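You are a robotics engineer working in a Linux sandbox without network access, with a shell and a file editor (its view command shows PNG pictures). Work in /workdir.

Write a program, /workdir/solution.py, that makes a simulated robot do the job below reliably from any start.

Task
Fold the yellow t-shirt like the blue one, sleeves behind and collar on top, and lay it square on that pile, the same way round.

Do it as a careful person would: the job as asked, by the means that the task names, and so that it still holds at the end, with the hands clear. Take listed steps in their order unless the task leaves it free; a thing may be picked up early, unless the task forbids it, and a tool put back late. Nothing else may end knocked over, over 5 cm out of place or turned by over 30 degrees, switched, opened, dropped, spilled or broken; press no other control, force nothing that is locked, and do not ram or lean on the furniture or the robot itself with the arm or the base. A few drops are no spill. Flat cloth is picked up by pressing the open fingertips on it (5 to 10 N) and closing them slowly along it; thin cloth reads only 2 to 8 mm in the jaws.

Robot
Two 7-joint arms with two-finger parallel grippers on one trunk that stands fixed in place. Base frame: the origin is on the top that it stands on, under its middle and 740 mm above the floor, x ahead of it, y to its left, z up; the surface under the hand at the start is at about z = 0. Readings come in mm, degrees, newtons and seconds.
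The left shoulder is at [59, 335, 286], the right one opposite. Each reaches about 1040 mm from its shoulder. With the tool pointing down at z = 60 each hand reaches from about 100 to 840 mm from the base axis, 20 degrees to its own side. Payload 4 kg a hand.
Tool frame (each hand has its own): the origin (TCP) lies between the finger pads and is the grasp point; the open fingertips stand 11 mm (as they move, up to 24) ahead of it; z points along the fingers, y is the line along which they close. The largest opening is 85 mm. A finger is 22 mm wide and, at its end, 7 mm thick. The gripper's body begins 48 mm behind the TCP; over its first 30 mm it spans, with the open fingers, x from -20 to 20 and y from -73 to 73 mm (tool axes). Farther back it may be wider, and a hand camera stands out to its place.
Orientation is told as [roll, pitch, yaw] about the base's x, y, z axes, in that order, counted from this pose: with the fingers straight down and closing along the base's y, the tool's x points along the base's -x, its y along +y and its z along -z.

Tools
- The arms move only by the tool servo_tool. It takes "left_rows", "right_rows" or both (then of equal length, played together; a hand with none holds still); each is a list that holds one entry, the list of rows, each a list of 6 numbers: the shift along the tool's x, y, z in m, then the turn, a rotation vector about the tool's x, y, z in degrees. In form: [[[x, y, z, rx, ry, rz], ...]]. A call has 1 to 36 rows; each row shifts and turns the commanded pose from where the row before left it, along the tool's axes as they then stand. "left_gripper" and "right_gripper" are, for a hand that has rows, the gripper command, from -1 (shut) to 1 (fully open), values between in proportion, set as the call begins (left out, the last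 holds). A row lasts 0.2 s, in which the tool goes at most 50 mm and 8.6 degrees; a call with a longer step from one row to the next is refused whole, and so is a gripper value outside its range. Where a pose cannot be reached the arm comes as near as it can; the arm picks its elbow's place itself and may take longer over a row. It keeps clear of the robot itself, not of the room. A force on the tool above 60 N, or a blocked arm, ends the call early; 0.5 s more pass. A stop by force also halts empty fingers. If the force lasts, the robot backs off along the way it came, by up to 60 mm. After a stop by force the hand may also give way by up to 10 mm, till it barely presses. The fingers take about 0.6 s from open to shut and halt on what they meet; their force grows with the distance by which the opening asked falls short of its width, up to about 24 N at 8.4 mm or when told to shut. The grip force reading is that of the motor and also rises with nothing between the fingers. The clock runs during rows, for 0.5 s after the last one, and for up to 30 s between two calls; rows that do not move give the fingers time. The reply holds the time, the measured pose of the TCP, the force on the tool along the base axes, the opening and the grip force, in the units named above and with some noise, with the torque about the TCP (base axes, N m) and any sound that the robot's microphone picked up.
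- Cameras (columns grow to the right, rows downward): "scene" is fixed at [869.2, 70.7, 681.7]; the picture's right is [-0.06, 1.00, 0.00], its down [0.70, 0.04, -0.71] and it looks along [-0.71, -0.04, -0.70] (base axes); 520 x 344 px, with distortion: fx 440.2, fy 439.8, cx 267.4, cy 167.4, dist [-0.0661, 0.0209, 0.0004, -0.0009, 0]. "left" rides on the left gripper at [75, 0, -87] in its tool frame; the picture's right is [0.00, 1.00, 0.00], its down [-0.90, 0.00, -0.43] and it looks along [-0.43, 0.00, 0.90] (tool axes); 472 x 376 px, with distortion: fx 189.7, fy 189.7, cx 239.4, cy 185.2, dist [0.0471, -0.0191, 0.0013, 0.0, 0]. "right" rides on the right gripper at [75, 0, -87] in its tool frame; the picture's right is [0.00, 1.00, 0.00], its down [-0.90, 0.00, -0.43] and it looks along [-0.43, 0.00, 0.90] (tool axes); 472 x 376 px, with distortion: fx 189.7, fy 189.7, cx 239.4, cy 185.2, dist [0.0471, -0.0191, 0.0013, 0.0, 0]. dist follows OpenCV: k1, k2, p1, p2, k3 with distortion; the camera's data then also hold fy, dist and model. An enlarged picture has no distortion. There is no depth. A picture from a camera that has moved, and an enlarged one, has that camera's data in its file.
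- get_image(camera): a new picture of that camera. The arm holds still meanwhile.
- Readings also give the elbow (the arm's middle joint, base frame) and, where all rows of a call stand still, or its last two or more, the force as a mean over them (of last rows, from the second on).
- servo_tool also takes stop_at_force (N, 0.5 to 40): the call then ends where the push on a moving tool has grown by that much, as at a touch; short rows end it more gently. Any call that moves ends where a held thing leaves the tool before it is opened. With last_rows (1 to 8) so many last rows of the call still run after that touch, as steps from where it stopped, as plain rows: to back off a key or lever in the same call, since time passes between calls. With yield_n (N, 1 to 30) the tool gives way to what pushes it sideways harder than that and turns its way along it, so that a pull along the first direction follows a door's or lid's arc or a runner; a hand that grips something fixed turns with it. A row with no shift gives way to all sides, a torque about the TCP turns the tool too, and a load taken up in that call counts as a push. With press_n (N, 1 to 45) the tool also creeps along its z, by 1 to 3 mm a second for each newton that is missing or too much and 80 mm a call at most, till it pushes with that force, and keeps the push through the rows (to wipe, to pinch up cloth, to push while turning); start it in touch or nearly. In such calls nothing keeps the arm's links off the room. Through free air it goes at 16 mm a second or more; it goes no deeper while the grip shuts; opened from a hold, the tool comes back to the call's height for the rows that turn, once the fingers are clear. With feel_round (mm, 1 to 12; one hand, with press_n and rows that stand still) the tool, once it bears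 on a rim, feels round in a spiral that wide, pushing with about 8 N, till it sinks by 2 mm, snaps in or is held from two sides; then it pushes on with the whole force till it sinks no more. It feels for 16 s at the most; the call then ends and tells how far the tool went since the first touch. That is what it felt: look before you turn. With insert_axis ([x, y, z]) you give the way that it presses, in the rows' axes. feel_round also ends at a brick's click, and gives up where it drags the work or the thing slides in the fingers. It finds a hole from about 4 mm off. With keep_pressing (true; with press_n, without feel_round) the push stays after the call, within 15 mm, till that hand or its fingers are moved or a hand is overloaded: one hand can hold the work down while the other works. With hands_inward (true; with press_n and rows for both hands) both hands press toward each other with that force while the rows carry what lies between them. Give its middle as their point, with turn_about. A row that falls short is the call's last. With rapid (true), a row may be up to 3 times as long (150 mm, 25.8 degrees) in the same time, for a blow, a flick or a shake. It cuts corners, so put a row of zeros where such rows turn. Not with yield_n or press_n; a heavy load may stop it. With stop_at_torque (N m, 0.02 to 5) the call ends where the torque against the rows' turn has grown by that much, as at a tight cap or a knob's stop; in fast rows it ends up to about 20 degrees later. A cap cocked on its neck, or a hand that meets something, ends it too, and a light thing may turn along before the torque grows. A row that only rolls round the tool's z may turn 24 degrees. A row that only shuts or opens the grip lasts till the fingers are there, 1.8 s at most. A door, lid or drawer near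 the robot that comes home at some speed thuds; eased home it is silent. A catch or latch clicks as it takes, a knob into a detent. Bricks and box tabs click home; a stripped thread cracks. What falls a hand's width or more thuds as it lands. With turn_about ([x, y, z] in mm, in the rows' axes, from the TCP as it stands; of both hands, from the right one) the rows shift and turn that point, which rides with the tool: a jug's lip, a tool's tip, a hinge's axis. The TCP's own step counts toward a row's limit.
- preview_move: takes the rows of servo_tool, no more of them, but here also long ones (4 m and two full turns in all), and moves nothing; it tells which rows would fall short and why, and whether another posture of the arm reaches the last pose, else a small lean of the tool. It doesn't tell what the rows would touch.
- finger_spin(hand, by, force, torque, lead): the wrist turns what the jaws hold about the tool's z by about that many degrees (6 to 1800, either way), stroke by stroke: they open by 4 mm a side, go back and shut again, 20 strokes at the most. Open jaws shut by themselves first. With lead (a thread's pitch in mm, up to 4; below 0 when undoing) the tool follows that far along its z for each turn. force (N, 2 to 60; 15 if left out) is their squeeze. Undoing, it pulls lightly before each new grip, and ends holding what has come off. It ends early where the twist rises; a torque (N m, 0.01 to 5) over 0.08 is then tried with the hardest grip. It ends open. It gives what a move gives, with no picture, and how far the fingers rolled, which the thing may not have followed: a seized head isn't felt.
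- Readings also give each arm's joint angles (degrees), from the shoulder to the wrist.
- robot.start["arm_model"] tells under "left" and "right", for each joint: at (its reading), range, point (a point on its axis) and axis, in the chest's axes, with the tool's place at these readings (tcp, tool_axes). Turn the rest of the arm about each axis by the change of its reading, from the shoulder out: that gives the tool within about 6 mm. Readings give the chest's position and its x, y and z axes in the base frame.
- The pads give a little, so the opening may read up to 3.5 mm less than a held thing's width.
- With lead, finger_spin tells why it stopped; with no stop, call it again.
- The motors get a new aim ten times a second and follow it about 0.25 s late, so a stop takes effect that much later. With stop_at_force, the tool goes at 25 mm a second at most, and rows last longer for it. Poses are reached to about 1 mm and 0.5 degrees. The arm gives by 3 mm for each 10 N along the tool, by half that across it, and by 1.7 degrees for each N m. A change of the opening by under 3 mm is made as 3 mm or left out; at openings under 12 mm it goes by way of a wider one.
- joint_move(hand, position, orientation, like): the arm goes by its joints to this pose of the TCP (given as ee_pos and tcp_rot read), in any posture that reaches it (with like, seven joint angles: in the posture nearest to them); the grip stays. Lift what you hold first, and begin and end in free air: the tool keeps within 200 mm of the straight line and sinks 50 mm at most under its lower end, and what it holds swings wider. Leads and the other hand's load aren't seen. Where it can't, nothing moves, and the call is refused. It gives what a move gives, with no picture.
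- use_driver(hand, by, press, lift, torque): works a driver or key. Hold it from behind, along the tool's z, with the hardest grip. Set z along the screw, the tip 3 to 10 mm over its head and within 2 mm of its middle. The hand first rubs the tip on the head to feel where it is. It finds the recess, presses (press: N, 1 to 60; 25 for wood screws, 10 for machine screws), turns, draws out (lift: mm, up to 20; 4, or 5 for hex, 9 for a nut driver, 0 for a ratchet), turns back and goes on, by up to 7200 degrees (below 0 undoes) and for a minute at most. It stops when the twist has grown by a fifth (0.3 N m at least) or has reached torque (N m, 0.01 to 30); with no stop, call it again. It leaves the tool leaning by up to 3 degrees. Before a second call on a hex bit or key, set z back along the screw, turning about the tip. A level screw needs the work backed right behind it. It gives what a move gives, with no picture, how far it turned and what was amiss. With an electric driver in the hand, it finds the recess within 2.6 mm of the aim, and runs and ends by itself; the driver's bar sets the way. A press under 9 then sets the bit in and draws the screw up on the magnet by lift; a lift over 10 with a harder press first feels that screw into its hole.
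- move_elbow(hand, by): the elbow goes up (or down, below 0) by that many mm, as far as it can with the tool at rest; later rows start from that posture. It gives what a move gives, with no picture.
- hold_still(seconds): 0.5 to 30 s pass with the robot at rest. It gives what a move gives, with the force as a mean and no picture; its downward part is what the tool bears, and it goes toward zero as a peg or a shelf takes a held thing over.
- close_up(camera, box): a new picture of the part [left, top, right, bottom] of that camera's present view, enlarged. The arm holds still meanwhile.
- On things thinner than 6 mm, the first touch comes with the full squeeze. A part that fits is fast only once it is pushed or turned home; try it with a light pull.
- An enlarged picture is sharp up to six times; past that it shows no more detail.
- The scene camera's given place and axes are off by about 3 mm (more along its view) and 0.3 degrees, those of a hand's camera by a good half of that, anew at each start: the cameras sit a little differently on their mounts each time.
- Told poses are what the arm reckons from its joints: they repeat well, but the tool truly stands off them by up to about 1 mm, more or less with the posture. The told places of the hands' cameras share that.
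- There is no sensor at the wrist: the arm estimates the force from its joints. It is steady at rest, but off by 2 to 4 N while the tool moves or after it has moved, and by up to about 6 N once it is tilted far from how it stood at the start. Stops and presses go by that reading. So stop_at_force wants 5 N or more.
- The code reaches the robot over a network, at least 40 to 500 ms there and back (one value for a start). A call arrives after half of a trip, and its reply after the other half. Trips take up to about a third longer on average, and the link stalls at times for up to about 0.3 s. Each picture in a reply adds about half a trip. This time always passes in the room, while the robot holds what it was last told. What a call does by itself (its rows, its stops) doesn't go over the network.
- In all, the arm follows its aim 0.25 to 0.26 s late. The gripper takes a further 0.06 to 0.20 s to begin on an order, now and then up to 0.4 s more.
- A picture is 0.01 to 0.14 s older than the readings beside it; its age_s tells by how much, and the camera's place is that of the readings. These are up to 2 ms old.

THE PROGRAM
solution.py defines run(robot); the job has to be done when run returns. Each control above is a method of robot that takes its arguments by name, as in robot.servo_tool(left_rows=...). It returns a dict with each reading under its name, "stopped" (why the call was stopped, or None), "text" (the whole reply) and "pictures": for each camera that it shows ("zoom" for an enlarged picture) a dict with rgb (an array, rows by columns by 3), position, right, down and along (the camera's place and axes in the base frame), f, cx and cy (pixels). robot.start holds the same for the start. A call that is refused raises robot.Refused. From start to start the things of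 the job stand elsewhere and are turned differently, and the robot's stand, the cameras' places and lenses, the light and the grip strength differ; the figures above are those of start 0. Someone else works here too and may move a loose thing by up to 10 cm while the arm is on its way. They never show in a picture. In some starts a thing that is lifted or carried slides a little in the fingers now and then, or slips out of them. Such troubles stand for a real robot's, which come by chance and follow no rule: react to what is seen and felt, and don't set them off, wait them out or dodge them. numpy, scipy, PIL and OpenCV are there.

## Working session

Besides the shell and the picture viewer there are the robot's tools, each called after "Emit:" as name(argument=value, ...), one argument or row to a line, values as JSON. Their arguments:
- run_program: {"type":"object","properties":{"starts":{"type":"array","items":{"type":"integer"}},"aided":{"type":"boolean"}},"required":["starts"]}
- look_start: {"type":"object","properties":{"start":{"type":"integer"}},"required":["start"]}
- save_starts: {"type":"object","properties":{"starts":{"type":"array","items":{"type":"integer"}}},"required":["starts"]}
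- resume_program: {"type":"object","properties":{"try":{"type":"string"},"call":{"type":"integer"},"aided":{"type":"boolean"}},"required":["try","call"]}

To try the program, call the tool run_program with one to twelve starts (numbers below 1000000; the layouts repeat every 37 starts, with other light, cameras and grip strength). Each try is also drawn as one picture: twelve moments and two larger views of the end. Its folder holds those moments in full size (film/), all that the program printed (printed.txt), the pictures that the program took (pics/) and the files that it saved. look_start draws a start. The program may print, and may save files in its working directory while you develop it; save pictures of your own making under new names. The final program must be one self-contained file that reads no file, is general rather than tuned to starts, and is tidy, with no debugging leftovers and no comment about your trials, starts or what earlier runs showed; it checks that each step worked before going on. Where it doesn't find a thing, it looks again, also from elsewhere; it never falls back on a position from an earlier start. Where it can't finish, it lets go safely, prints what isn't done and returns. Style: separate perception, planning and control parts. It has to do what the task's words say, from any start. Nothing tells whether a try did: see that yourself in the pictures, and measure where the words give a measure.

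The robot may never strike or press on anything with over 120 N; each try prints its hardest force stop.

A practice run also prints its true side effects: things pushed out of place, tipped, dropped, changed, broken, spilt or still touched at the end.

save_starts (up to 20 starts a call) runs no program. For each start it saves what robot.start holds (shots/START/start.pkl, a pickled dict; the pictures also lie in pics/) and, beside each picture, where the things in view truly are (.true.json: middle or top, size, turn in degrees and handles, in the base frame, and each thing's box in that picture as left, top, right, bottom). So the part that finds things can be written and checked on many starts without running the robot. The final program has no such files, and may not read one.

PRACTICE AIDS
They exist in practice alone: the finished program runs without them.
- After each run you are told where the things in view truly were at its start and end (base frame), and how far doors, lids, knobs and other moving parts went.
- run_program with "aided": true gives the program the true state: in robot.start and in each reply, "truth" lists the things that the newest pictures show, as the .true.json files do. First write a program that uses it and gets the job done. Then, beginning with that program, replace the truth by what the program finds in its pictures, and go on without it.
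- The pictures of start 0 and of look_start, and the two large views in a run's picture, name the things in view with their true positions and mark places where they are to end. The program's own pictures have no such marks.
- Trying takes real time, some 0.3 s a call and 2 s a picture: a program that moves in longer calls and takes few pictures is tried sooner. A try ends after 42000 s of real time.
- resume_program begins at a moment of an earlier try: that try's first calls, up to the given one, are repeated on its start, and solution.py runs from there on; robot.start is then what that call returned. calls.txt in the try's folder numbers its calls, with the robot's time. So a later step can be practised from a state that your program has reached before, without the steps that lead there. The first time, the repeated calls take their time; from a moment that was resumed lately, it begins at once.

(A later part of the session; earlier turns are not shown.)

```bash
cd /workdir && cat src/35_choose.py src/40_arms.py
```

```text
# ================================================================ planning: where to work

@dataclass
class Choice:
    """A move with its plan, the frame in which it leaves the shirt, and a cost that counts later moves too."""
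    cost: float = np.inf
    move: Move = None
    plan: Plan = None
    frame: Frame = None


def cheapest(options, limit=np.inf):
    """The best of some (cost, move, frame), given by rising cost, with the arms' effort added."""
    best = Choice()
    for cost, move, frame in options:
        if cost + 1 > min(best.cost, limit):
            break
        plan = move.plan()
        if cost + plan.rating < best.cost:
            best = Choice(cost + plan.rating, move, plan, frame)
    return best


def choose_carry(frame, pile, fold=FOLDED_LENGTH, half=70.0, face_up=False):
    manners = ((0, -11, 0, 45), (1, 9, 35, 45), (2, -11, 0, 20), (4, 19, 30, 25), (6, -11, -20, 0))
    return cheapest((cost, carry(frame, fold, half, pile, face_up, *manner), pile) for cost, *manner in manners)


class Workplace:
    """The table and the pile on it: where the shirt has room, and how to get it there."""

    def __init__(self, table, pile):
        self.pile = pile
        self.grid = grid = Grid((350, 0), 850, 4.0)
        things = grid.fill(pile.world(PILE_CORNERS * 1.03))
        for foot, radius in FEET:
            things |= length(grid.points - foot)[..., 0] < radius
        self.to_edge, self.to_things = self.depth(grid.fill(table)), self.depth(~things)
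        self.coarse = Grid((350, 0), 850, 16.0)
        spots = np.concatenate([self.coarse.points, np.zeros(self.coarse.points.shape[:2] + (4,))], -1)
        self.effort = [np.minimum(strain(hand, spots) / 25, 6) ** 1.5 for hand in HANDS]
        self.folding_frames = self.find_folding_frames()

    def depth(self, mask):
        inside, outside = (cv2.distanceTransform(m.astype(np.uint8), cv2.DIST_L2, 5) for m in (mask, ~mask))
        return (inside - outside) * self.grid.cell

    def cloth_cost(self, points):
        """For cloth that only has to lie there; the last but one axis counts the points."""
        return (crowding(self.grid.read(self.to_edge, points).min(-1) + 20, 45)
                + crowding(self.grid.read(self.to_things, points).min(-1) + 5, 30))

    def pinch_cost(self, points):
        """For cloth that has to be pinched there."""
        return (crowding(self.grid.read(self.to_edge, points).min(-1) - 15, 35)
                + crowding(self.grid.read(self.to_things, points).min(-1) - 22, 30))

    def reach_cost(self, one, other):
        """A quick guess of how hard two hands reach these places."""
        left, right = self.effort
        read = self.coarse.read
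        return np.minimum(read(left, one) + read(right, other), read(left, other) + read(right, one))

    def frames(self, lying, pinched, pairs, count, angle_cost):
        """Some (cost, frame) in which a pattern has room; the best, and not too much alike."""
        x, y, angle = (a.ravel() for a in np.meshgrid(np.arange(150, 700, 12.0), np.arange(-420, 421, 12.0),
                                                      np.arange(0, 360, 5.0)))
        centres = np.stack([x, y], -1)
        roomy = np.minimum(self.grid.read(self.to_edge, centres), self.grid.read(self.to_things, centres)) > 90
        centres, angle = centres[roomy], angle[roomy]
        v = direction(angle)
        origins = centres - v * lying[:, 1].mean()

        def place(uv):
            return origins[:, None] + left_of(v)[:, None] * uv[:, :1] + v[:, None] * uv[:, 1:]

        room = self.cloth_cost(place(lying)) + self.pinch_cost(place(pinched))
        cost = (room + angle_cost(angle) + length(centres - (400, 0))[:, 0] / 400
                + sum(self.reach_cost(*np.moveaxis(place(pair), 1, 0)) for pair in pairs) / len(pairs))
        found = []
        while len(found) < count and cost.size and cost.min() < 60:
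            i = cost.argmin()
            found.append((room[i], Frame(origins[i], angle[i])))
            cost[length(centres - centres[i])[:, 0] / 50 + abs((angle - angle[i] + 180) % 360 - 180) / 18 < 1] = np.inf
        return found

    def find_folding_frames(self):
        """Some (cost, frame) in which the shirt can be laid, folded and taken to the pile, the best first."""
        pinched = mirrored([(222, 110), (148, 427), (148, 465)])
        pairs = [pinched[:2], pinched[3:5], mirrored([(78, 437)]), mirrored([(70, 210)]), mirrored([(78, 40)])]
        rated = []
        for cost, frame in self.frames(dense(PATTERN, 35), pinched, pairs, 40, lambda angle: np.maximum(
                abs((angle - self.pile.angle) % 360 - 180) - 110, 0) / 10):
            limit = min([known for known, _ in rated], default=np.inf) + 12
            for move in (half_fold(frame), side_fold(frame, 1), side_fold(frame, -1)):
                if cost < limit:
                    cost += move.plan().rating
            if cost < limit:
                lay = tracks_of(drape(frame, frame.angle, HEM_HALF, BODY_LENGTH, BODY_LENGTH))
                cost += plan_tracks(lay, np.arange(4) == 3).rating
            if cost < limit:
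                rated.append((cost + min(choose_carry(frame, self.pile).cost, 70), frame))
        return sorted(rated, key=lambda entry: entry[0])

    def rest_frames(self, half, hem, count, sideways):
        """Some (cost, frame) for a short lay that leaves the hem at this v.

        Either hand reaches either corner of a hem that points at the robot; sideways says how much that is worth.
        """
        body = dense(np.array([(-170, -30), (170, -30), (170, SHORT_RUN), (-170, SHORT_RUN)]), 35)
        hands = mirrored([(half, SHORT_RUN)])
        pinched = np.vstack([mirrored([(155, hem - 25), (155, hem + 25)]), hands * (0.95, 1.1)])
        pairs = [mirrored([(half, 0)]), hands, mirrored([(155, hem)])]
        return sorted(self.frames(body, pinched, pairs, count, lambda angle: sideways * direction(angle)[:, 0] ** 2),
                      key=lambda entry: entry[0])

    def choose_spread(self, tips):
        angle = bearing(tips[0] - tips[1]) - 90
        return cheapest(sorted(((cost + 2 * frame.v[0] ** 2, spread_out(tips, frame, end_angle), frame)
                                for cost, frame in self.rest_frames(SLEEVE_HALF, 0, 24, 2)
                                for end_angle in turns_to(frame.angle, angle, 180)), key=lambda option: option[0]))

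    def choose_pull(self, point, height, inward):
        return cheapest((cost, pull_out(point, height, inward, frame), frame)
                        for cost, frame in self.rest_frames(HEM_HALF, 0, 6, 0))

    def choose_flat_lay(self, corners, inward, face_up, limit=np.inf):
        """The lay that leaves the shirt face down, ready to be folded."""
        return cheapest(((cost, hem_lay(corners, inward, frame, end_angle, BODY_LENGTH), frame)
                         for cost, frame in self.folding_frames[:6]
                         for end_angle in turns_to(frame.angle + (0 if face_up else 180), bearing(inward))), limit)

    def choose_rest(self, corners, inward, face_up, limit):
        """The short lay, if any is under the limit, after which a flat lay is easy; and which face is then up."""
        best, best_face = Choice(limit), face_up
        least = self.folding_frames[0][0]
        for cost, frame in self.rest_frames(HEM_HALF, SHORT_RUN, 30, 4):
            for turned in (False, True):
                rest = cheapest(((cost, hem_lay(corners, inward, frame, end_angle, SHORT_RUN), frame) for end_angle in
                                 turns_to(frame.angle + (0 if turned else 180), bearing(inward))), best.cost - least)
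                if rest.cost + least < min(best.cost, least + 50):
                    hem = frame.world(mirrored([(HEM_HALF + 4, SHORT_RUN + 10)]))
                    rest.cost += self.choose_flat_lay(hem, -frame.v, face_up != turned, best.cost - rest.cost).cost
                    if rest.cost < best.cost:
                        best, best_face = rest, face_up != turned
            if best.cost < least + 8:
                break
        return best, best_face

    def choose_hem_lay(self, corners, inward, face_up, may_rest):
        """The next lay by the hem and, if it is a short one, whether it leaves the shirt face up."""
        flat = self.choose_flat_lay(corners, inward, face_up)
        if flat.cost > self.folding_frames[0][0] + (8 if may_rest else 25):
            rest, face = self.choose_rest(corners, inward, face_up, flat.cost - 4)
            if rest.move:
                return rest, face
        return flat, None

    def single_pinches(self, outline):
        """Some (point, height) at which one hand may pinch the cloth, on the table or on the pile."""
        tips = [inset_point(outline, tip, 17) for tip in find_tips(outline)[0]]
        grid = Grid(middle(outline), 300, 10.0)
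        inner = grid.points[spread(grid.fill(outline), -1)]
        on_pile = sorted(inner[(abs(self.pile.local(inner)) < PILE_SIZE / 2 - 25).all(-1)][::7],
                         key=lambda point: self.pile.local(point)[1])
        free = sorted((point for point in (*tips, *inner[::25]) if self.pinch_cost(point[None]) < 5),
                      key=lambda point: -distance(point, middle(outline)))
        return [(point, PILE_HEIGHT + 3) for point in on_pile[:6]] + [(point, 0) for point in free[:6]]


# ================================================================ control: the arms

TOOL_AT_REST = np.diag([-1.0, 1.0, -1.0])
RELEASE_OPENING = 28.0


class Stuck(Exception):
    """A move that could not be made."""


def tool_frame(pose):
    """The TCP's place and the tool's rotation matrix."""
    axes = np.stack(tool_axes(pose), -1)
    return pose[:3] - axes[:, 2] * FINGER, axes


class Arms:
    """Moves the hands by poses and keeps the last readings."""

    def __init__(self, robot):
        self.robot, self.reply = robot, robot.start
        self.aim = {hand: self.pose(hand) for hand in HANDS}

    def call(self, tool, **arguments):
        self.reply = getattr(self.robot, tool)(**arguments)
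        return self.reply["stopped"]

    def joints(self, hand):
        return np.array(self.reply[hand + "_joint angles"]) * JOINT_SIGN[hand]

    def width(self, hand):
        return self.reply[hand + "_width"]

    def grip_force(self, hand):
        return self.reply[hand + "_grasp_force"]

    def force(self, hand):
        return np.array(self.reply[hand + "_ft_force"])

    def pose(self, hand, heading=0.0):
        """The measured pose, its heading counted within half a turn of the given one."""
        axes = Rotation.from_euler("xyz", self.reply[hand + "_tcp_rot"], degrees=True).as_matrix() @ TOOL_AT_REST
        lean = unit(axes[:2, 2]) * np.degrees(np.arccos(np.clip(-axes[2, 2], -1, 1)))
        upright = Rotation.from_rotvec([-lean[1], lean[0], 0], degrees=True).apply(axes[:, 0])
        tip = np.array(self.reply[hand + "_ee_pos"]) + axes[:, 2] * FINGER
        return np.array([*tip, nearest_turn(bearing(upright), heading), *lean])

    def glide(self, poses, stride=45.0, opening=None, **options):
        """Lead the hands together through their poses, by at most stride per row. Tells what stopped them."""
        hands = list(poses)
        corners = np.array([[self.aim[hand], *poses[hand]] for hand in hands])
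        legs = np.diff(corners, axis=1)
        turn = 7.0 if options else 13.0
        counts = np.maximum(length(legs[..., :3]) / stride, length(legs[..., 3:]) / turn).max(0)[:, 0]
        course = np.concatenate([corners[:, :1]] + [
            corners[:, i, None] + legs[:, i, None] * (np.arange(1, n + 1) / n)[:, None]
            for i, n in enumerate(np.maximum(np.ceil(counts), 1).astype(int))], 1)
        for first in range(0, course.shape[1] - 1, 36):
            arguments = dict(options) or {"rapid": True}
            for hand, part in zip(hands, course[:, first:first + 37]):
                frames = [tool_frame(pose) for pose in part]
                arguments[hand + "_rows"] = [[
                    [*(axes.T @ (next_place - place) / 1000).tolist(),
                     *Rotation.from_matrix(axes.T @ next_axes).as_rotvec(degrees=True).tolist()]
                    for (place, axes), (next_place, next_axes) in zip(frames, frames[1:])]]
                if opening is not None:
                    arguments[hand + "_gripper"] = opening / 42.5 - 1
            stopped = self.call("servo_tool", **arguments)
            for hand, part in zip(hands, course[:, first:first + 37]):
                measured = self.pose(hand, part[-1, 3])
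                astray = distance(measured[:3], part[-1, :3]) > 12
                stopped = stopped or ("fell short" if astray and not options else None)
                self.aim[hand] = measured if stopped or "press_n" in options else part[-1]
            if stopped:
                return stopped
        return None

    def swing(self, hand, pose, joints):
        """Move one arm by its joints. Tells whether it arrived."""
        place, axes = tool_frame(pose)
        if abs(joints - self.joints(hand)).max() > 8 or distance(self.aim[hand][:3], pose[:3]) > 3:
            orientation = Rotation.from_matrix(axes @ TOOL_AT_REST).as_euler("xyz", degrees=True)
            try:
                self.call("joint_move", hand=hand, position=place.tolist(), orientation=orientation.tolist(),
                          like=(joints * JOINT_SIGN[hand]).tolist())
            except self.robot.Refused:
                return False
            self.aim[hand] = self.pose(hand)
        self.aim[hand][3] = nearest_turn(self.aim[hand][3], pose[3])
        return distance(self.aim[hand][:3], pose[:3]) < 10

    def travel(self, poses, joints=()):
        """Bring the hands to their poses one after the other; a hand without one is parked."""
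        poses = {**PARK, **poses}
        goal = {hand: joints[hand] if hand in joints else joints_for(hand, poses[hand]) for hand in HANDS}
        share = np.linspace(0, 1, 12)[1:, None]
        swept = {hand: balls(hand, self.joints(hand) * (1 - share) + goal[hand] * share) for hand in HANDS}

        def risk(order):
            one, other = order
            return max(pair_cost(swept[one], balls(other, self.joints(other))).max(),
                       pair_cost(swept[other], balls(one, goal[one])).max())

        order = min((HANDS, HANDS[::-1]), key=risk)
        if risk(order) < 3 and all(self.swing(hand, poses[hand], goal[hand]) for hand in order):
            return
        for hands in (order, order[::-1]):
            for hand in (*hands, hands[0]):
                self.swing(hand, PARK[hand], joints_for(hand, PARK[hand]))
            if all(self.swing(hand, poses[hand], goal[hand]) for hand in hands):
                return
        raise Stuck("the arms found no way to their next places")

    def lift_off(self, hands):
        """Open the hands where they are and lift them, each as far as it can."""
        self.glide({hand: [self.aim[hand] + (0, 0, rise, 0, 0, 0) for rise in (1, 3, 6, 20)] for hand in hands},
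                   opening=RELEASE_OPENING)
        for hand in hands:
            above = self.aim[hand] * (1, 1, 0, 1, 1, 1) + (0, 0, max(self.aim[hand][2], 180), 0, 0, 0)
            if self.glide({hand: [above]}, 70):
                self.glide({hand: [above + np.r_[50 * unit((350, 0) - above[:2]), 0, 0, 0, 0]]}, 70)

    def withdraw(self):
        """Let go of anything that is held, and park the hands."""
        try:
            low = [hand for hand in HANDS if self.width(hand) < 15 or self.aim[hand][2] < 120]
            if low:
                self.lift_off(low)
            self.travel({})
        except (Stuck, self.robot.Refused):
            print("The arms could not be parked.")

    def picture(self, camera):
        picture = self.robot.get_image(camera=camera)["pictures"][camera]
        return picture if camera == "scene" else dict(picture, free_rows=0.545 * len(picture["rgb"]))

    def close_up(self, hand, points):
        """An enlarged picture, by the hand's camera, of the part that holds these points."""
        whole = self.picture(hand)
        size = np.array(whole["rgb"].shape[1::-1])
        pixels = np.clip(np.stack(project(whole, points), -1), 0, size)
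        extent = size * np.clip((np.ptp(pixels, axis=0) / size).max(), 0.2, 1)
        corner = np.clip((pixels.min(0) + pixels.max(0) - extent) / 2, 0, size - extent)
        box = [int(v) for v in (*corner, *(corner + extent))]
        part = self.robot.close_up(camera=hand, box=box)["pictures"]["zoom"]
        rows = len(part["rgb"])
        return dict(part, free_rows=min(rows, (whole["free_rows"] - corner[1]) / extent[1] * rows))

    def look_down(self, centre, radius, height=0.0, choice=0):
        """An enlarged picture of a disc from above; choice 1 takes it with the second best hand."""
        hand, pose = viewpoints(np.array([*centre, height]), max(2.15 * radius, 430))[choice]
        self.travel({hand: pose})
        return self.close_up(hand, at_height(centre + radius * direction(np.arange(0, 360, 20)), height))
```

```bash
cd /workdir && cat src/50_job.py; cat dev/tail.py dev/mk.sh
```

```text
# ================================================================ control: handling the cloth

class Hands:
    """Carries out planned moves with the cloth, and checks by sight and touch that they take."""

    def __init__(self, arms, table):
        self.arms, self.table = arms, table
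        self.baulked = False  # the last move was given up because the cloth seemed to have been moved

    def take(self, move, plan, outline, height):
        """Go to the cloth and pinch it. Tells whether every hand holds it."""
        arms = self.arms
        arms.travel({hand: poses[0] for hand, poses in plan.poses.items()}, plan.joints)
        self.baulked = not self.baulked and not all(
            lies_as_before(arms.picture(hand), outline, poses[PINCH, :2], height, self.table)
            for hand, poses in plan.poses.items())
        if self.baulked:
            return False
        for deeper in (0, 1.5):
            if arms.glide(plan.part(1, PINCH), 70, move.opening):
                break
            if self.pinch({hand: poses[PINCH] - np.r_[0, 0, deeper, 0, 0, 0] for hand, poses in plan.poses.items()},
                          move.opening):
                return True
            arms.glide({hand: [arms.aim[hand] + (0, 0, rise, 0, 0, 0) for rise in (2, 4, 6)] for hand in plan.poses},
                       opening=move.opening)
        arms.glide(plan.part(0, 1), 70)
        return False

    def pinch(self, poses, opening):
        """Press the open fingertips on the cloth and close them, easing up as they lengthen."""
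        arms = self.arms
        if len(poses) == 1:
            # A single hand may meet the pile or thick cloth, so it feels its way down.
            if arms.glide({hand: [pose] for hand, pose in poses.items()}, 15, stop_at_force=12):
                poses = {hand: arms.aim[hand] for hand in poses}
        elif arms.glide({hand: [pose] for hand, pose in poses.items()}, 15):
            return False
        rises = np.array([-0.5, -1, -0.5, 0, 0.5]) + (opening - 34) / 6 * np.array([0.5, 1, 1, 1, 1])
        thick = {hand: 0.3 * max(arms.force(hand)[2] - 10, 0) for hand in poses}
        arms.glide({hand: [pose + (0, 0, rise + thick[hand], 0, 0, 0) for rise in rises] for hand, pose in poses.items()},
                   opening=0, rapid=False)
        return self.holding(poses)

    def holding(self, hands):
        return all(self.arms.width(hand) > 0.9 for hand in hands)

    def lead(self, move, plan, first, last):
        """Carry the cloth along a part of the plan. Tells whether it is still held; if not, it has been put down."""
        arms = self.arms
        stopped = arms.glide(plan.part(first, last), move.stride)
        if not stopped and self.holding(plan.poses):
            return True
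        print("A move was broken off:", stopped or "the cloth left the fingers")
        reached = PINCH + np.argmin(sum(length(poses[PINCH:last, :3] - arms.aim[hand][:3])
                                        for hand, poses in plan.poses.items()))
        if move.opens_out and not self.holding(plan.poses):
            arms.glide({hand: poses[min(reached + 1, len(poses) + RELEASE - 1):RELEASE]
                        for hand, poses in plan.poses.items()}, move.stride)
        else:
            arms.glide({hand: [*poses[reached:PINCH:-1], poses[PINCH] + (0, 0, 15, 0, 0, 0)]
                        for hand, poses in plan.poses.items()}, move.stride)
        arms.lift_off(plan.poses)
        return False

    def let_go(self, plan):
        if self.arms.glide(plan.part(RELEASE), 75, RELEASE_OPENING):
            self.arms.lift_off(plan.poses)

    def perform(self, move, plan, outline, height=3.0):
        """Tells whether the move was made to its end."""
        if plan.cost > FEASIBLE or not self.take(move, plan, outline, height):
            return False
        if not self.lead(move, plan, PINCH + 1, RELEASE):
            return False
        self.let_go(plan)
        return True

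    def spread(self, choice, outline):
        """Like perform, but the hands move apart only till the cloth is taut, and less far if their hold is weak."""
        arms, move, plan = self.arms, choice.move, choice.plan
        stretch = RELEASE - 4
        if not self.take(move, plan, outline, 10) or not self.lead(move, plan, PINCH + 1, stretch):
            return False
        narrow, wide = (distance(*move.tracks[:, step, :2]) for step in (-5, -4))
        weak = min(arms.grip_force(hand) for hand in plan.poses) < 15
        share = max((wide - 55 * weak - narrow) / (wide - narrow), 0.1)
        taut = arms.glide({hand: [poses[stretch - 1] * (1 - share) + poses[stretch] * share]
                           for hand, poses in plan.poses.items()}, stop_at_force=5)
        if taut or weak:
            half = distance(*(arms.aim[hand][:2] for hand in plan.poses)) / 2 - (6 if taut else 0)
            lay = short_lay(choice.frame, move.tracks[0, -1, 3] - 90, half)
            narrower = Move(tracks_of(lay[:1] + lay)).plan({hand: (arms.aim[hand], arms.joints(hand)) for hand in plan.poses})
            plan.poses = {hand: np.vstack([poses[:stretch], narrower.poses[hand][1:]]) for hand, poses in plan.poses.items()}
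        if not self.lead(move, plan, stretch, RELEASE):
            return False
        self.let_go(plan)
        return True


# ================================================================ control: the job

# Poses of the left hand, mirrored for the right one, from which the table is surveyed: from ahead, then the sides.
SURVEYS = np.array([(310, 170, 540, 0, 20, 0), (270, 230, 500, 0, 26, 0), (150, 500, 520, 90, 0, 20)], float)


class Setback(Exception):
    """The shirt does not lie as the next step needs it."""


class Job:
    def __init__(self, arms):
        self.arms = arms
        self.hands = self.table = self.workplace = None
        self.place = None  # where the shirt is thought to be
        self.leeway = 1.0  # grows with each new beginning

    # ---- looking

    def survey(self, pose):
        self.arms.travel({"left": pose, "right": pose * (1, -1, 1, -1, 1, -1)})
        return [self.arms.picture(camera) for camera in (*HANDS, "scene")]

    def search(self, colour, known=None, pictures=None):
        """Places where cloth of this colour may be, looking from further viewpoints as long as more are asked for."""
        if known is not None:
            yield known
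        for pose in SURVEYS:
            yield from find_patches(pictures or self.survey(pose), colour, self.table if colour == "yellow" else None)[:3]
            pictures = None

    def look_at_pile(self, place, choice=0):
        return see_pile(self.arms.look_down(place, 210, PILE_HEIGHT, choice), place, 210)

    def find_pile(self, known=None, pictures=None):
        for choice in (0, 1):
            for place in self.search("blue", known, pictures):
                pile = self.look_at_pile(place, choice)
                if pile and distance(pile.origin, place) > 45:
                    pile = self.look_at_pile(pile.origin, choice) or pile
                if pile:
                    return pile
        raise Stuck("the pile of folded shirts is not to be seen")

    def check_pile(self):
        """Look at the pile again; if it has been moved, plan the work anew."""
        known = self.workplace.pile
        pile = self.look_at_pile(known.origin) or self.look_at_pile(known.origin, 1) or known
        if abs(known.local(pile.world(PILE_CORNERS)) - PILE_CORNERS).max() > 20:
            pile = self.look_at_pile(pile.origin) or pile
            self.workplace = Workplace(self.table, pile)
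        return pile

    def look_round(self):
        pictures = self.survey(SURVEYS[0])
        pile = self.find_pile(pictures=pictures)
        self.table = find_table(pictures[:2], pile.world(PILE_CORNERS))
        if self.table is None:
            self.table = find_table(self.survey(SURVEYS[1])[:2], pile.world(PILE_CORNERS))
        if self.table is None:
            raise Stuck("the table's edges are not to be seen")
        self.hands, self.workplace = Hands(self.arms, self.table), Workplace(self.table, pile)
        self.place = next(self.search("yellow", pictures=pictures), None)

    def look_at_shirt(self, radius, height=3.0):
        for place in self.search("yellow", self.place):
            shirt = None
            for choice in (0, 0, 1):
                picture = self.arms.look_down(place, radius, height, choice)
                shirt = see_shirt(picture, place, radius, height, self.table if height < PILE_HEIGHT else None) or shirt
                if shirt is None or shirt.whole:
                    break
                place, size = cv2.minEnclosingCircle(shirt.outline.astype(np.float32))
                place, radius = np.array(place), min(size + 70, 340)
            if shirt:
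                self.place = middle(shirt.outline)
                return shirt
        raise Stuck("the yellow shirt is not to be seen")

    def fits(self, shirt, frame, sides):
        """The shirt's frame, if it lies face down as it should with these sides folded."""
        frame, flaw = fit_pattern(shirt.outline, sides, frame)
        return frame if flaw < self.leeway and shirt.print_area < 150 else None

    # ---- laying the shirt flat

    def shake_out(self, shirt, held, count):
        """Lift the shirt by two tips, or else by one, and put it down more open. Tells where the hands let go."""
        work = self.workplace
        for tips in [pair for pair in tip_pairs(shirt.outline, held, count % 2 == 0) if work.pinch_cost(pair) < 5][:4]:
            choice = work.choose_spread(tips)
            if choice.cost < 40:
                if not self.hands.spread(choice, shirt.outline):
                    return held
                self.place = choice.frame.world((0, SHORT_RUN / 2))
                return [self.arms.aim[hand][:2] for hand in HANDS]
        pinches = work.single_pinches(shirt.outline)
        for point, height in pinches[count:] + pinches[:count]:
            choice = work.choose_pull(point, height, unit(middle(shirt.outline) - point))
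            if choice.cost < 60:
                if self.hands.perform(choice.move, choice.plan, shirt.outline, height + 10):
                    self.place = choice.frame.world((0, SHORT_RUN / 2))
                return []
        raise Stuck("the shirt lies where no hand can pinch it")

    def lay_flat(self):
        """Bring the shirt to lie flat and face down where it can be folded. Tells its frame and how it looks."""
        expected, hidden_face, held, shakes, lays = None, None, [], 0, 0
        for _ in range(14):
            shirt = self.look_at_shirt(325 if expected or held or hidden_face is not None else 220)
            frame = expected and self.fits(shirt, expected, ())
            if frame and all(side_fold(frame, side).plan().cost < FEASIBLE for side in (-1, 1)):
                return frame, shirt
            if expected:
                self.leeway += 0.05
            hem, choice = find_hem(shirt.outline) if lays < 4 else None, Choice()
            if hem and self.workplace.pinch_cost(hem[0] + hem[1] * 4) < 9:
                face_up = shirt.print_area > 150 or bool(hidden_face)
                choice, face = self.workplace.choose_hem_lay(*hem, face_up, hidden_face is None)
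            expected, hidden_face = None, None
            if choice.move is None or choice.plan.cost > FEASIBLE:
                held, shakes, lays = self.shake_out(shirt, held, shakes), shakes + 1, 0
            elif self.hands.perform(choice.move, choice.plan, shirt.outline):
                held, hidden_face, expected, lays = [], face, choice.frame if face is None else None, lays + 1
                self.place = choice.frame.world((0, BODY_LENGTH * 0.45 if expected else SHORT_RUN / 2))
        raise Stuck("the shirt would not lie flat")

    # ---- folding

    def fold(self, frame, shirt, sides, make_move):
        """Make the next fold on the shirt whose sides are folded so far. Tells its frame."""
        for _ in range(3):
            shirt = shirt or self.look_at_shirt(315 if len(sides) < 2 else 275, 3 + 3 * len(sides))
            frame = self.fits(shirt, frame, sides)
            if frame is None:
                raise Setback("a fold came out crooked")
            move = make_move(shirt.outline, frame)
            if self.hands.perform(move, move.plan(), shirt.outline):
                return frame
            shirt = None
        raise Setback("a fold could not be made")

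    def fold_up(self):
        frame, shirt = self.lay_flat()
        frame = self.fold(frame, shirt, (), lambda outline, f: side_fold(f, 1, *side_points(outline, f, 1)))
        frame = self.fold(frame, None, (1,), lambda outline, f: side_fold(f, -1, *side_points(outline, f, -1)))
        frame = self.fold(frame, None, (1, -1), lambda outline, f: half_fold(f, *hem_of_strip(outline, f)))
        self.place = frame.world((0, FOLDED_LENGTH / 2))
        return frame

    # ---- piling

    def look_at_folded(self, frame, face_up):
        """The folded shirt, a frame at its middle that is turned like the given one, and its size."""
        shirt = self.look_at_shirt(190, 15 + PILE_HEIGHT * face_up)
        found, size, flaw = see_folded(shirt.outline, frame)
        if flaw > (1 if face_up else self.leeway + 0.2):
            raise Setback("the folded shirt is not square")
        aside, along = found.local(shirt.print_place)
        if (shirt.print_area > 150) != face_up or face_up and (abs(aside) > 35 or along < 0):
            raise Setback("the folded shirt is not the right way round")
        return shirt, found, size

    def put_on_pile(self, frame):
        on_pile = False
        for _ in range(5):
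            pile = pile if on_pile else self.check_pile()
            shirt, frame, size = self.look_at_folded(frame, on_pile)
            if on_pile and len(shirt.blue) > 300:
                raise Setback("the pile is not where it was")
            if on_pile and abs(pile.local(frame.world(CORNERS * size)) - PILE_CORNERS).max() < 24:
                return
            choice = choose_carry(frame.moved(0, -size[1] / 2), pile, size[1], size[0] / 2 - 20, on_pile)
            if choice.plan.cost > FEASIBLE:
                raise Stuck("both hands cannot reach from the folded shirt to the pile")
            if self.hands.perform(choice.move, choice.plan, shirt.outline, 15 + PILE_HEIGHT * on_pile):
                on_pile, frame, self.place = True, pile, pile.origin
        raise Stuck("the folded shirt does not lie square on the pile")

    def do(self):
        self.look_round()
        for _ in range(4):
            try:
                return self.put_on_pile(self.fold_up())
            except Setback as setback:
                print("Beginning again:", setback)
                self.leeway += 0.15
                self.check_pile()
        raise Stuck("the shirt would not fold neatly")


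def run(robot):
    arms = Arms(robot)
    try:
        Job(arms).do()
        print("The yellow shirt lies folded on the pile.")
    except (Stuck, robot.Refused) as trouble:
        print("Not done: the yellow shirt is not folded and square on the pile, because", trouble)
    arms.withdraw()


# ---------------- development only: logging and recording
import time as _t, pickle as _pk
_LOG=open('log.txt','w',buffering=1)
def log(*a): print(*a,file=_LOG)
_np=[0]
LIMIT=globals().get("LIMIT",480)
class SystemExit_(Exception): pass
def _thing(truth,n): return next((t for t in truth or [] if n in t['name']),None)
class _Spy:
    def __init__(s,r): s._r=r; s.n=0; s.start=r.start; s.Refused=r.Refused; s.truth=r.start.get('truth')
    def __getattr__(s,name):
        f=getattr(s._r,name)
        def g(**k):
            t=_t.time()
            try: o=f(**k)
            except s.Refused as e: log('  REFUSED',name,k.get('hand'),str(e)[:160]); raise
            s.n+=1
            if o.get('truth'): s.truth=o['truth']
            if name in('get_image','close_up'):
                y=_thing(o.get('truth'),'yellow'); b=_thing(o.get('truth'),'blue')
                if name=='get_image': log('#',s.n,'pic',k['camera'],y and {q:y[q] for q in('top_z','lies_open','own_corners','neck')},b and (b['centre'],b['yaw']))
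            elif 'left_ee_pos' in o:
                hs=[h for h in HANDS if h+'_rows' in k or k.get('hand')==h]
                log('#',s.n,name[:5],'%.0fs'%(_t.time()-t),'t',o['clock'],'STOP '+str(o['stopped'])[:60] if o['stopped'] else '',*[f"{h[0]}{np.round(o[h+'_ee_pos']).astype(int).tolist()} F{o[h+'_ft_force']} w{o[h+'_width']} g{o[h+'_grasp_force']:.0f}" for h in hs],*[str(v)[:200] for q,v in o.items() if 'reach' in q or 'short' in q])
                if o['clock']>LIMIT+s.start['clock']: raise SystemExit_('dev limit')
            return o
        return g
def keep(name,obj):
    _np[0]+=1; _pk.dump(obj,open('k%02d_%s.pkl'%(_np[0],name),'wb'))
_run=run
def run(robot):
    global SPY
    SPY=_Spy(robot); t=_t.time()
    try: _run(SPY)
    except SystemExit_ as e: print(e)
    finally: log('END real %.0f s'%(_t.time()-t))
def _wrap(owner,name,after):
    g=globals() if owner is None else None
    f=g[name] if g else getattr(owner,name)
    def w(*a,**k):
        t=_t.time(); r=f(*a,**k)
        try: after(r,_t.time()-t,*a,**k)
        except Exception as e: log('  logerr',name,repr(e))
        return r
    g.__setitem__(name,w) if g else setattr(owner,name,w)
def _F(f): return f and '(%.0f,%.0f,%.1f)'%(*f.origin,f.angle)
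def _C(c): return 'cost %.1f plan %.1f %s'%(c.cost,c.plan.cost if c.plan else -1,_F(c.frame))
if 'Job' in globals():
    def _ls(r,t,p,c,rad,h=3.,table=None):
        keep('look',dict(p=p,c=c,r=rad,h=h,table=table,truth=SPY.truth)); log('  SHIRT k%02d'%_np[0],r and (int(area(r.outline)),bool(r.whole),int(r.print_area),len(r.blue)))
    _wrap(None,'see_shirt',_ls)
    _wrap(None,'see_pile',lambda r,t,*a:log('  PILE',_F(r)))
    _wrap(None,'find_table',lambda r,t,*a:log('  TABLE',r is not None and r.round().astype(int).tolist()))
    _wrap(None,'find_hem',lambda r,t,*a:log('  HEM',r and r[0].round().tolist()))
    _wrap(None,'match',lambda r,t,*a:log('  MATCH',_F(r[0]),'%.1f %.1f'%(np.percentile(r[2],80),r[2].max()),r[1][r[2].argmax()].round()))
    _wrap(None,'fit_pattern',lambda r,t,*a:log('  flaw %.2f'%r[1]))
    _wrap(None,'side_points',lambda r,t,*a:log('  SIDE',np.round(r).tolist()))
    _wrap(None,'hem_of_strip',lambda r,t,*a:log('  STRIP',np.round(r)))
    _wrap(None,'see_folded',lambda r,t,*a:log('  FOLDED',_F(r[0]),np.round(r[1]),'flaw %.2f'%r[2],'rel',a[1].local(r[0].origin).round(1)))
    _wrap(None,'lies_as_before',lambda r,t,*a:r or (keep('hover',a),log('  MOVED? k%02d'%_np[0])))
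    _wrap(Workplace,'find_folding_frames',lambda r,t,*a:log('  FRAMES %.0fs'%t,[('%.1f'%c,_F(f)) for c,f in r[:3]]))
    _wrap(Workplace,'choose_spread',lambda r,t,*a:log('== SPREAD',a[1].round().tolist(),_C(r)))
    _wrap(Workplace,'choose_pull',lambda r,t,*a:log('== PULL',a[1].round().tolist(),_C(r)))
    _wrap(Workplace,'choose_hem_lay',lambda r,t,*a:log('== HEMLAY %.0fs'%t,'up',a[3],_C(r[0]),'rest',r[1]))
    _take=Hands.take
    def _tk(s,m,p,*a): log('== take cost %.1f'%p.cost,{h:np.round(q[PINCH]).astype(int).tolist() for h,q in p.poses.items()}); return _take(s,m,p,*a)
    Hands.take=_tk
#!/bin/bash
# mk.sh [extra files...]: dev build
cd /workdir; cat src/*.py "$@" dev/tail.py > solution.py
```

```bash
cd /workdir; ls dev runs | head -80; cat dev/ed.py dev/t_plan.py dev/t_look.py dev/sum.py dev/res.py dev/x2.py
```

```text
dev:
base.py
corners.py
e1.py
e2.py
e3.py
e4.py
e5.py
ed.py
f1.py
fake.py
fin.py
g1.py
g2.py
k1.py
kin.py
l340.py
lg.sh
lg2.sh
looks.py
mk.sh
mklay.py
mont.py
pinches.py
res.py
s1.py
sum.py
sv.py
t_fit.py
t_hover.py
t_look.py
t_plan.py
t_print.py
t_see.py
t_table.py
tail.py
views.py
warp.py
why.py
x1.py
x2.py
x3.py

runs:
002_start1
004_start0
005_start0
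007_start111
007_start222
007_start37
008_start111
008_start148
008_start185
008_start222
008_start259
008_start296
008_start333
008_start37
008_start370
008_start74
009_start37
010_start481
010_start482
010_start483
010_start484
010_start485
010_start486
010_start487
010_start488
010_start489
010_start490
010_start491
010_start492
011_start493
011_start494
011_start495
011_start496
011_start497
011_start498
011_start499
def sub(f,*pairs):
    f='/workdir/'+f; s=open(f).read()
    for a,b in zip(pairs[::2],pairs[1::2]):
        assert s.count(a)==1,(f,a,s.count(a)); s=s.replace(a,b)
    open(f,'w').write(s)
def between(f,a,b,new):
    f='/workdir/'+f; s=open(f).read(); i=s.index(a); j=s.index(b,i) if b else len(s); open(f,'w').write(s[:i]+new+s[j:])
import sys,pickle,time
exec(''.join(open('src/'+f).read() for f in('00_head.py','10_see.py','20_arm.py','30_moves.py','35_choose.py')))
LL=pickle.load(open('tmp/layouts.pkl','rb')); tiles=[]
for n in map(int,sys.argv[1:]):
    L=LL[n]; t=time.time(); W=Workplace(L['table'],Frame(*L['pile'])); R=W.folding_frames; T=[time.time()-t]
    im=np.zeros((260,200,3),'u1'); c=lambda q:np.round((np.asarray(q)-(-100,-650))/5).astype(int)
    cv2.fillPoly(im,[c(L['table'])],(60,60,60)); cv2.fillPoly(im,[c(W.pile.world(PILE_CORNERS))],(200,100,0))
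    for f,r in FEET: cv2.circle(im,tuple(c(f).tolist()),r//5,(255,255,255),-1)
    cv2.fillPoly(im,[c(L['outline'])],(0,120,120))
    tips=tip_pairs(L['outline'])[0]; t=time.time(); S=W.choose_spread(tips); T.append(time.time()-t)
    box=np.array([(-158,0),(158,0),(158,280),(-158,280)])
    cv2.polylines(im,[c(S.frame.world(box))],True,(0,0,255),1)
    msg='%d F %.1f %s %d | tips %.1f S %.1f/%.1f %d'%(n,R[0][0],R[0][1].origin.round(),R[0][1].angle,W.pinch_cost(tips),S.cost,S.plan.cost,S.frame.angle)
    hem=S.frame.world(mirrored([(150,10)]))
    for up in (True,False):
        t=time.time(); D=W.choose_flat_lay(hem,S.frame.v,up); msg+=' | %s D %.1f/%.1f'%('up' if up else 'dn',D.cost-R[0][0],D.plan.cost)
        if D.cost>R[0][0]+8:
            G,f=W.choose_rest(hem,S.frame.v,up,D.cost-4)
            if G.move: msg+=' G %.1f/%.1f %d'%(G.cost-R[0][0],G.plan.cost,G.frame.angle); cv2.polylines(im,[c(G.frame.world(box))],True,(0,255,0),1)
        T.append(time.time()-t)
    cv2.polylines(im,[c(R[0][1].world(PATTERN))],True,(0,255,255),1)
    print(msg,np.round(T).astype(int),flush=True)
    cv2.putText(im,str(n),(2,14),0,.5,(255,255,255)); tiles.append(im)
while len(tiles)%9: tiles.append(tiles[0]*0)
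cv2.imwrite('tmp/m%s.jpg'%sys.argv[1],np.vstack([np.hstack(tiles[i:i+9]) for i in range(0,len(tiles),9)]))
import sys,pickle,glob,numpy as np
exec(open('src/00_head.py').read()+open('src/10_see.py').read())
def L(f):
    k=pickle.load(open('runs/021_start%s_look.pkl'%f,'rb')); return see_shirt(k['p'],k['c'],k['r'],k['h'],k['table'])
for f,fr in (('2035/k05',(569,-112,140.1)),('2038/k05',(291,-256,81.9)),('2041/k05',(259,193,280.9)),('2044/k11',(305,-257,68.8))):
    print(f,np.round(hem_of_strip(L(f).outline,Frame(np.array(fr[:2],float),fr[2]))))
for f,fr in (('2035/k07',(544,349,335)),('2038/k07',(316,333,335)),('2038/k08',(316,333,335)),('2041/k07',(358,398,4.2)),('2044/k13',(412,364,356))):
    s=L(f); P=Frame(np.array(fr[:2],float),fr[2]); F,size,flaw=see_folded(s.outline,P)
    print(f,size.round(),round(flaw,2),'edges',abs(P.local(F.world(CORNERS*size))-PILE_CORNERS).max().round(),'print',F.local(s.print_place).round(),'blue',len(s.blue),'out',(abs(F.local(s.outline))-size/2).max(0).round())
for f,held in (('2038/k11',[(100,119),(460,119)]),('2038/k12',[(100,119),(460,119)]),('2044/k07',[(160,167),(520,167)]),('2044/k06',[])):
    s=L(f); print(f,int(area(s.outline)),[p.round().tolist() for p in tip_pairs(s.outline,held,False)[:2]])
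"""sum.py RUN_PREFIX: short summary per start, and montage of the last two looks"""
import sys,re,glob,pickle,numpy as np,cv2
exec(open('src/00_head.py').read()+open('src/10_see.py').read())
tiles=[]
for d in sorted(glob.glob('runs/%s_start*'%sys.argv[1])):
    L=open(d+'/log.txt').read(); s=d.split('start')[1]
    steps=''.join({'SPREAD':'S','HEMLAY':'H','PULL':'P','SIDE':'s','STRIP':'h','FOLDED':'F','MOVED':'m'}[m] for m in re.findall(r'^(?:==| ) (SPREAD|HEMLAY|PULL|SIDE|STRIP|FOLDED|MOVED)',L,re.M))
    F=re.findall(r'FOLDED \([^,]*,[^,]*,([^)]*)\) \[(.*?)\] flaw (\S+) rel \[(.*?)\]',L); P=re.findall(r'PILE \(.*,(.*)\)',L)
    print(s,'L%d'%(int(s)%37),steps,'flaws',' '.join(re.findall(r'^  flaw (\S+)',L,re.M)[-3:]),'|',*['%s f%s'%('x'.join(z.replace('.','').split()),f) for a,z,f,r in F[-2:]],F and '('+','.join(F[-1][3].split())+') %.1f'%((float(F[-1][0])-float(P[-1] if P[-1] else 0)+180)%360-180),re.findall(r'END real (\d+)',L))
    ks=sorted(glob.glob(d+'/k*_look.pkl')); on=[k for k in ks if pickle.load(open(k,'rb'))['h']>40]
    if on:
        k=pickle.load(open(on[-1],'rb')); B=[t for t in k['truth'] or [] if 'blue' in t['name']]
        p=re.findall(r'PILE \((.*),(.*),(.*)\)',L)[-1]; Pf=Frame(np.array(p[:2],float),float(p[2]))
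        g=Grid((0,0),1,1); u,v=np.meshgrid(np.arange(-150,150,1.),np.arange(-160,160,1.)); g.points=Pf.world(np.stack([u,v],-1))
        rgb,_=g.sample(k['p'],57); im=np.ascontiguousarray(np.clip(rgb*215/np.percentile(rgb,98),0,255).astype('u1')[...,::-1])
        cv2.rectangle(im,(150-94,160-118),(150+94,160+110),(255,0,0),1); cv2.putText(im,s,(2,14),0,.5,(255,255,255)); tiles.append(im)
if tiles:
    n=min(len(tiles),6)
    while len(tiles)%n: tiles.append(tiles[0]*0)
    cv2.imwrite('tmp/a.png',np.vstack([np.hstack(tiles[i:i+n]) for i in range(0,len(tiles),n)]))


def job_at(robot, table, pile):
    arms=Arms(robot); job=Job(arms); job.table=np.array(table,float)
    Workplace.find_folding_frames=lambda s:[]
    job.hands,job.workplace=Hands(arms,job.table),Workplace(job.table,Frame(np.array(pile[:2],float),pile[2]))
    return job
def hang_state(job,tag,cam='scene',save=False):
    a=job.arms; p=a.robot.get_image(camera=cam); y=_thing(p.get('truth'),'yellow')
    if save: cv2.imwrite('x_%s.png'%tag,p['pictures'][cam]['rgb'][...,::-1])
    l,r=(a.pose(h)[:3] for h in HANDS); F=Frame((l+r)[:2]/2,bearing((l-r)[:2])-90)
    if y: print(tag,'t %.1f'%p.get('clock',0),'h %.0f'%l[2],[[*F.local(np.array(c[:2])).round().astype(int).tolist(),int(c[2])] for c in y['own_corners'][:2]+[y['neck']]])
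def on_pile_report(job,pile):
    job.place=pile.origin; s=job.look_at_shirt(190,57); F,size,flaw=see_folded(s.outline,pile); y=_thing(SPY.truth,'yellow')
    print('size',size.round(),'flaw %.2f'%flaw,'rel',pile.local(F.origin).round(),'%.1f'%((F.angle-pile.angle+180)%360-180),'top',y['top_z'],[[*pile.local(np.array(c[:2])).round().astype(int).tolist(),int(c[2])] for c in y['own_corners'][:2]+[y['neck']]])
def run(robot):
    job=job_at(robot,[[502,540],[-40,521],[-40,-409],[502,-419]],(281,369,2.7)); a=job.arms; pile=job.workplace.pile
    frame=Frame(np.array([281.,-297]),81.2).moved(0,120); job.place=frame.origin
    shirt,frame,size=job.look_at_folded(frame,False)
    c=choose_carry(frame.moved(0,-size[1]/2),pile,size[1],size[0]/2-20,False); print(c.cost,c.plan.cost)
    assert job.hands.take(c.move,c.plan,shirt.outline,15)
    n=len(c.plan.poses['left'])+RELEASE
    a.glide(c.plan.part(PINCH+1,n-4),40); hang_state(job,'touch',save=True)
    a.glide(c.plan.part(n-4,n),40); hang_state(job,'down',save=True)
    job.hands.let_go(c.plan); on_pile_report(job,pile); a.travel({}); 
    p=robot.get_image(camera='scene')['pictures']['scene']; u,v=project(p,np.array([*pile.origin,50.])); cv2.imwrite('x_end.png',robot.close_up(camera='scene',box=[int(u-78),int(v-52),int(u+78),int(v+52)])['pictures']['zoom']['rgb'][...,::-1])
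```

```bash
cd /workdir && python3 dev/sum.py 022 2>&1 | tail -20; python3 dev/corners.py 022 | tail -60
```

```text
2072 L0 SHsshFF flaws 0.70 0.57 0.68 | 178x215 f0.58 177x221 f0.52 (11.7,-4.5) -0.3 ['1574']
2073 L1 SHsshFFPS flaws 0.77 0.86 0.75 | 168x210 f0.89 168x226 f0.88 (1.9,2.) -2.6 ['2527']
2074 L2 SHHssmshFF flaws 0.58 0.59 0.60 | 168x218 f0.86 182x228 f0.44 (-1.,-4.8) 0.8 ['1940']
2077 L5 SHmHsshFFF flaws 0.79 0.34 0.81 | 181x237 f0.59 187x228 f0.59 (-7.5,1.3) 1.3 ['2157']
2079 L7 SHsshFF flaws 0.81 0.77 0.58 | 179x220 f0.43 182x235 f0.41 (6.3,1.4) -3.5 ['1848']
2083 L11 SHsshFF flaws 0.95 0.62 0.61 | 170x221 f0.79 173x230 f0.68 (5.4,2.6) -1.5 ['1978']
2086 L14 SHsshFF flaws 0.74 0.42 0.49 | 180x220 f0.39 186x228 f0.67 (3.6,1.6) 3.8 ['1891']
2087 L15 SHSSHHS flaws  | [] ['2864']
2094 L22 SHHsshFF flaws 0.67 0.49 0.45 | 172x212 f0.73 181x225 f0.44 (-8.2,-2.6) 1.1 ['2172']
2100 L28 SHssmshFF flaws 0.79 0.85 0.83 | 170x224 f0.79 193x231 f0.70 (8.7,-4.3) -0.1 ['1882']
2103 L31 SHsshFFPP flaws 0.95 0.60 0.56 | 179x218 f0.78 193x233 f1.06 (14.3,-2.1) -1.9 ['2304']
2106 L34 SHHHHSH flaws 0.78 0.80 0.78 | [] ['1971']
2072 edges -89 87 | (-45,430,18) (27,428,18) | (-55,-106,9) (33,-104,6) | (-66,-64,48) (60,-69,49) top 78.0
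2073 edges -84 83 | (-32,434,14) (7,433,14) | (-36,-91,14) (17,-101,9) | (-65,-32,46) (59,-68,50) top 88.0
2074 edges -85 83 | (-32,435,15) (19,432,15) | (-22,-93,9) (9,-99,18) | (-60,-49,46) (43,-77,43) top 80.0
2077 edges -84 79 | (-25,432,18) (14,430,17) | (-33,-90,8) (2,-83,4) | (-59,-71,43) (52,-50,50) top 80.0
2079 edges -86 84 | (-37,424,19) (11,427,15) | (-47,-79,5) (16,-88,4) | (-50,-61,48) (39,-66,46) top 82.0
2083 edges -80 84 | (-28,429,18) (11,432,14) | (-50,-83,10) (0,-90,4) | (-42,-60,46) (14,-64,47) top 82.0
2086 edges -89 83 | (-31,426,19) (9,421,14) | (-24,-95,5) (16,-84,4) | (-71,-50,43) (51,-29,46) top 87.0
2094 edges -86 83 | (-16,430,13) (9,426,14) | (-19,-89,4) (22,-96,6) | (-57,-62,46) (51,-59,46) top 83.0
2100 edges -88 77 | (-30,430,13) (30,418,30) | (-34,-91,16) (13,-80,14) | (-99,-48,36) (23,-57,45) top 75.0
2103 edges -88 84 | (-24,430,11) (32,427,27) | (-24,-102,7) (33,-86,4) | (-93,-71,31) (44,-39,45) top 84.0
```

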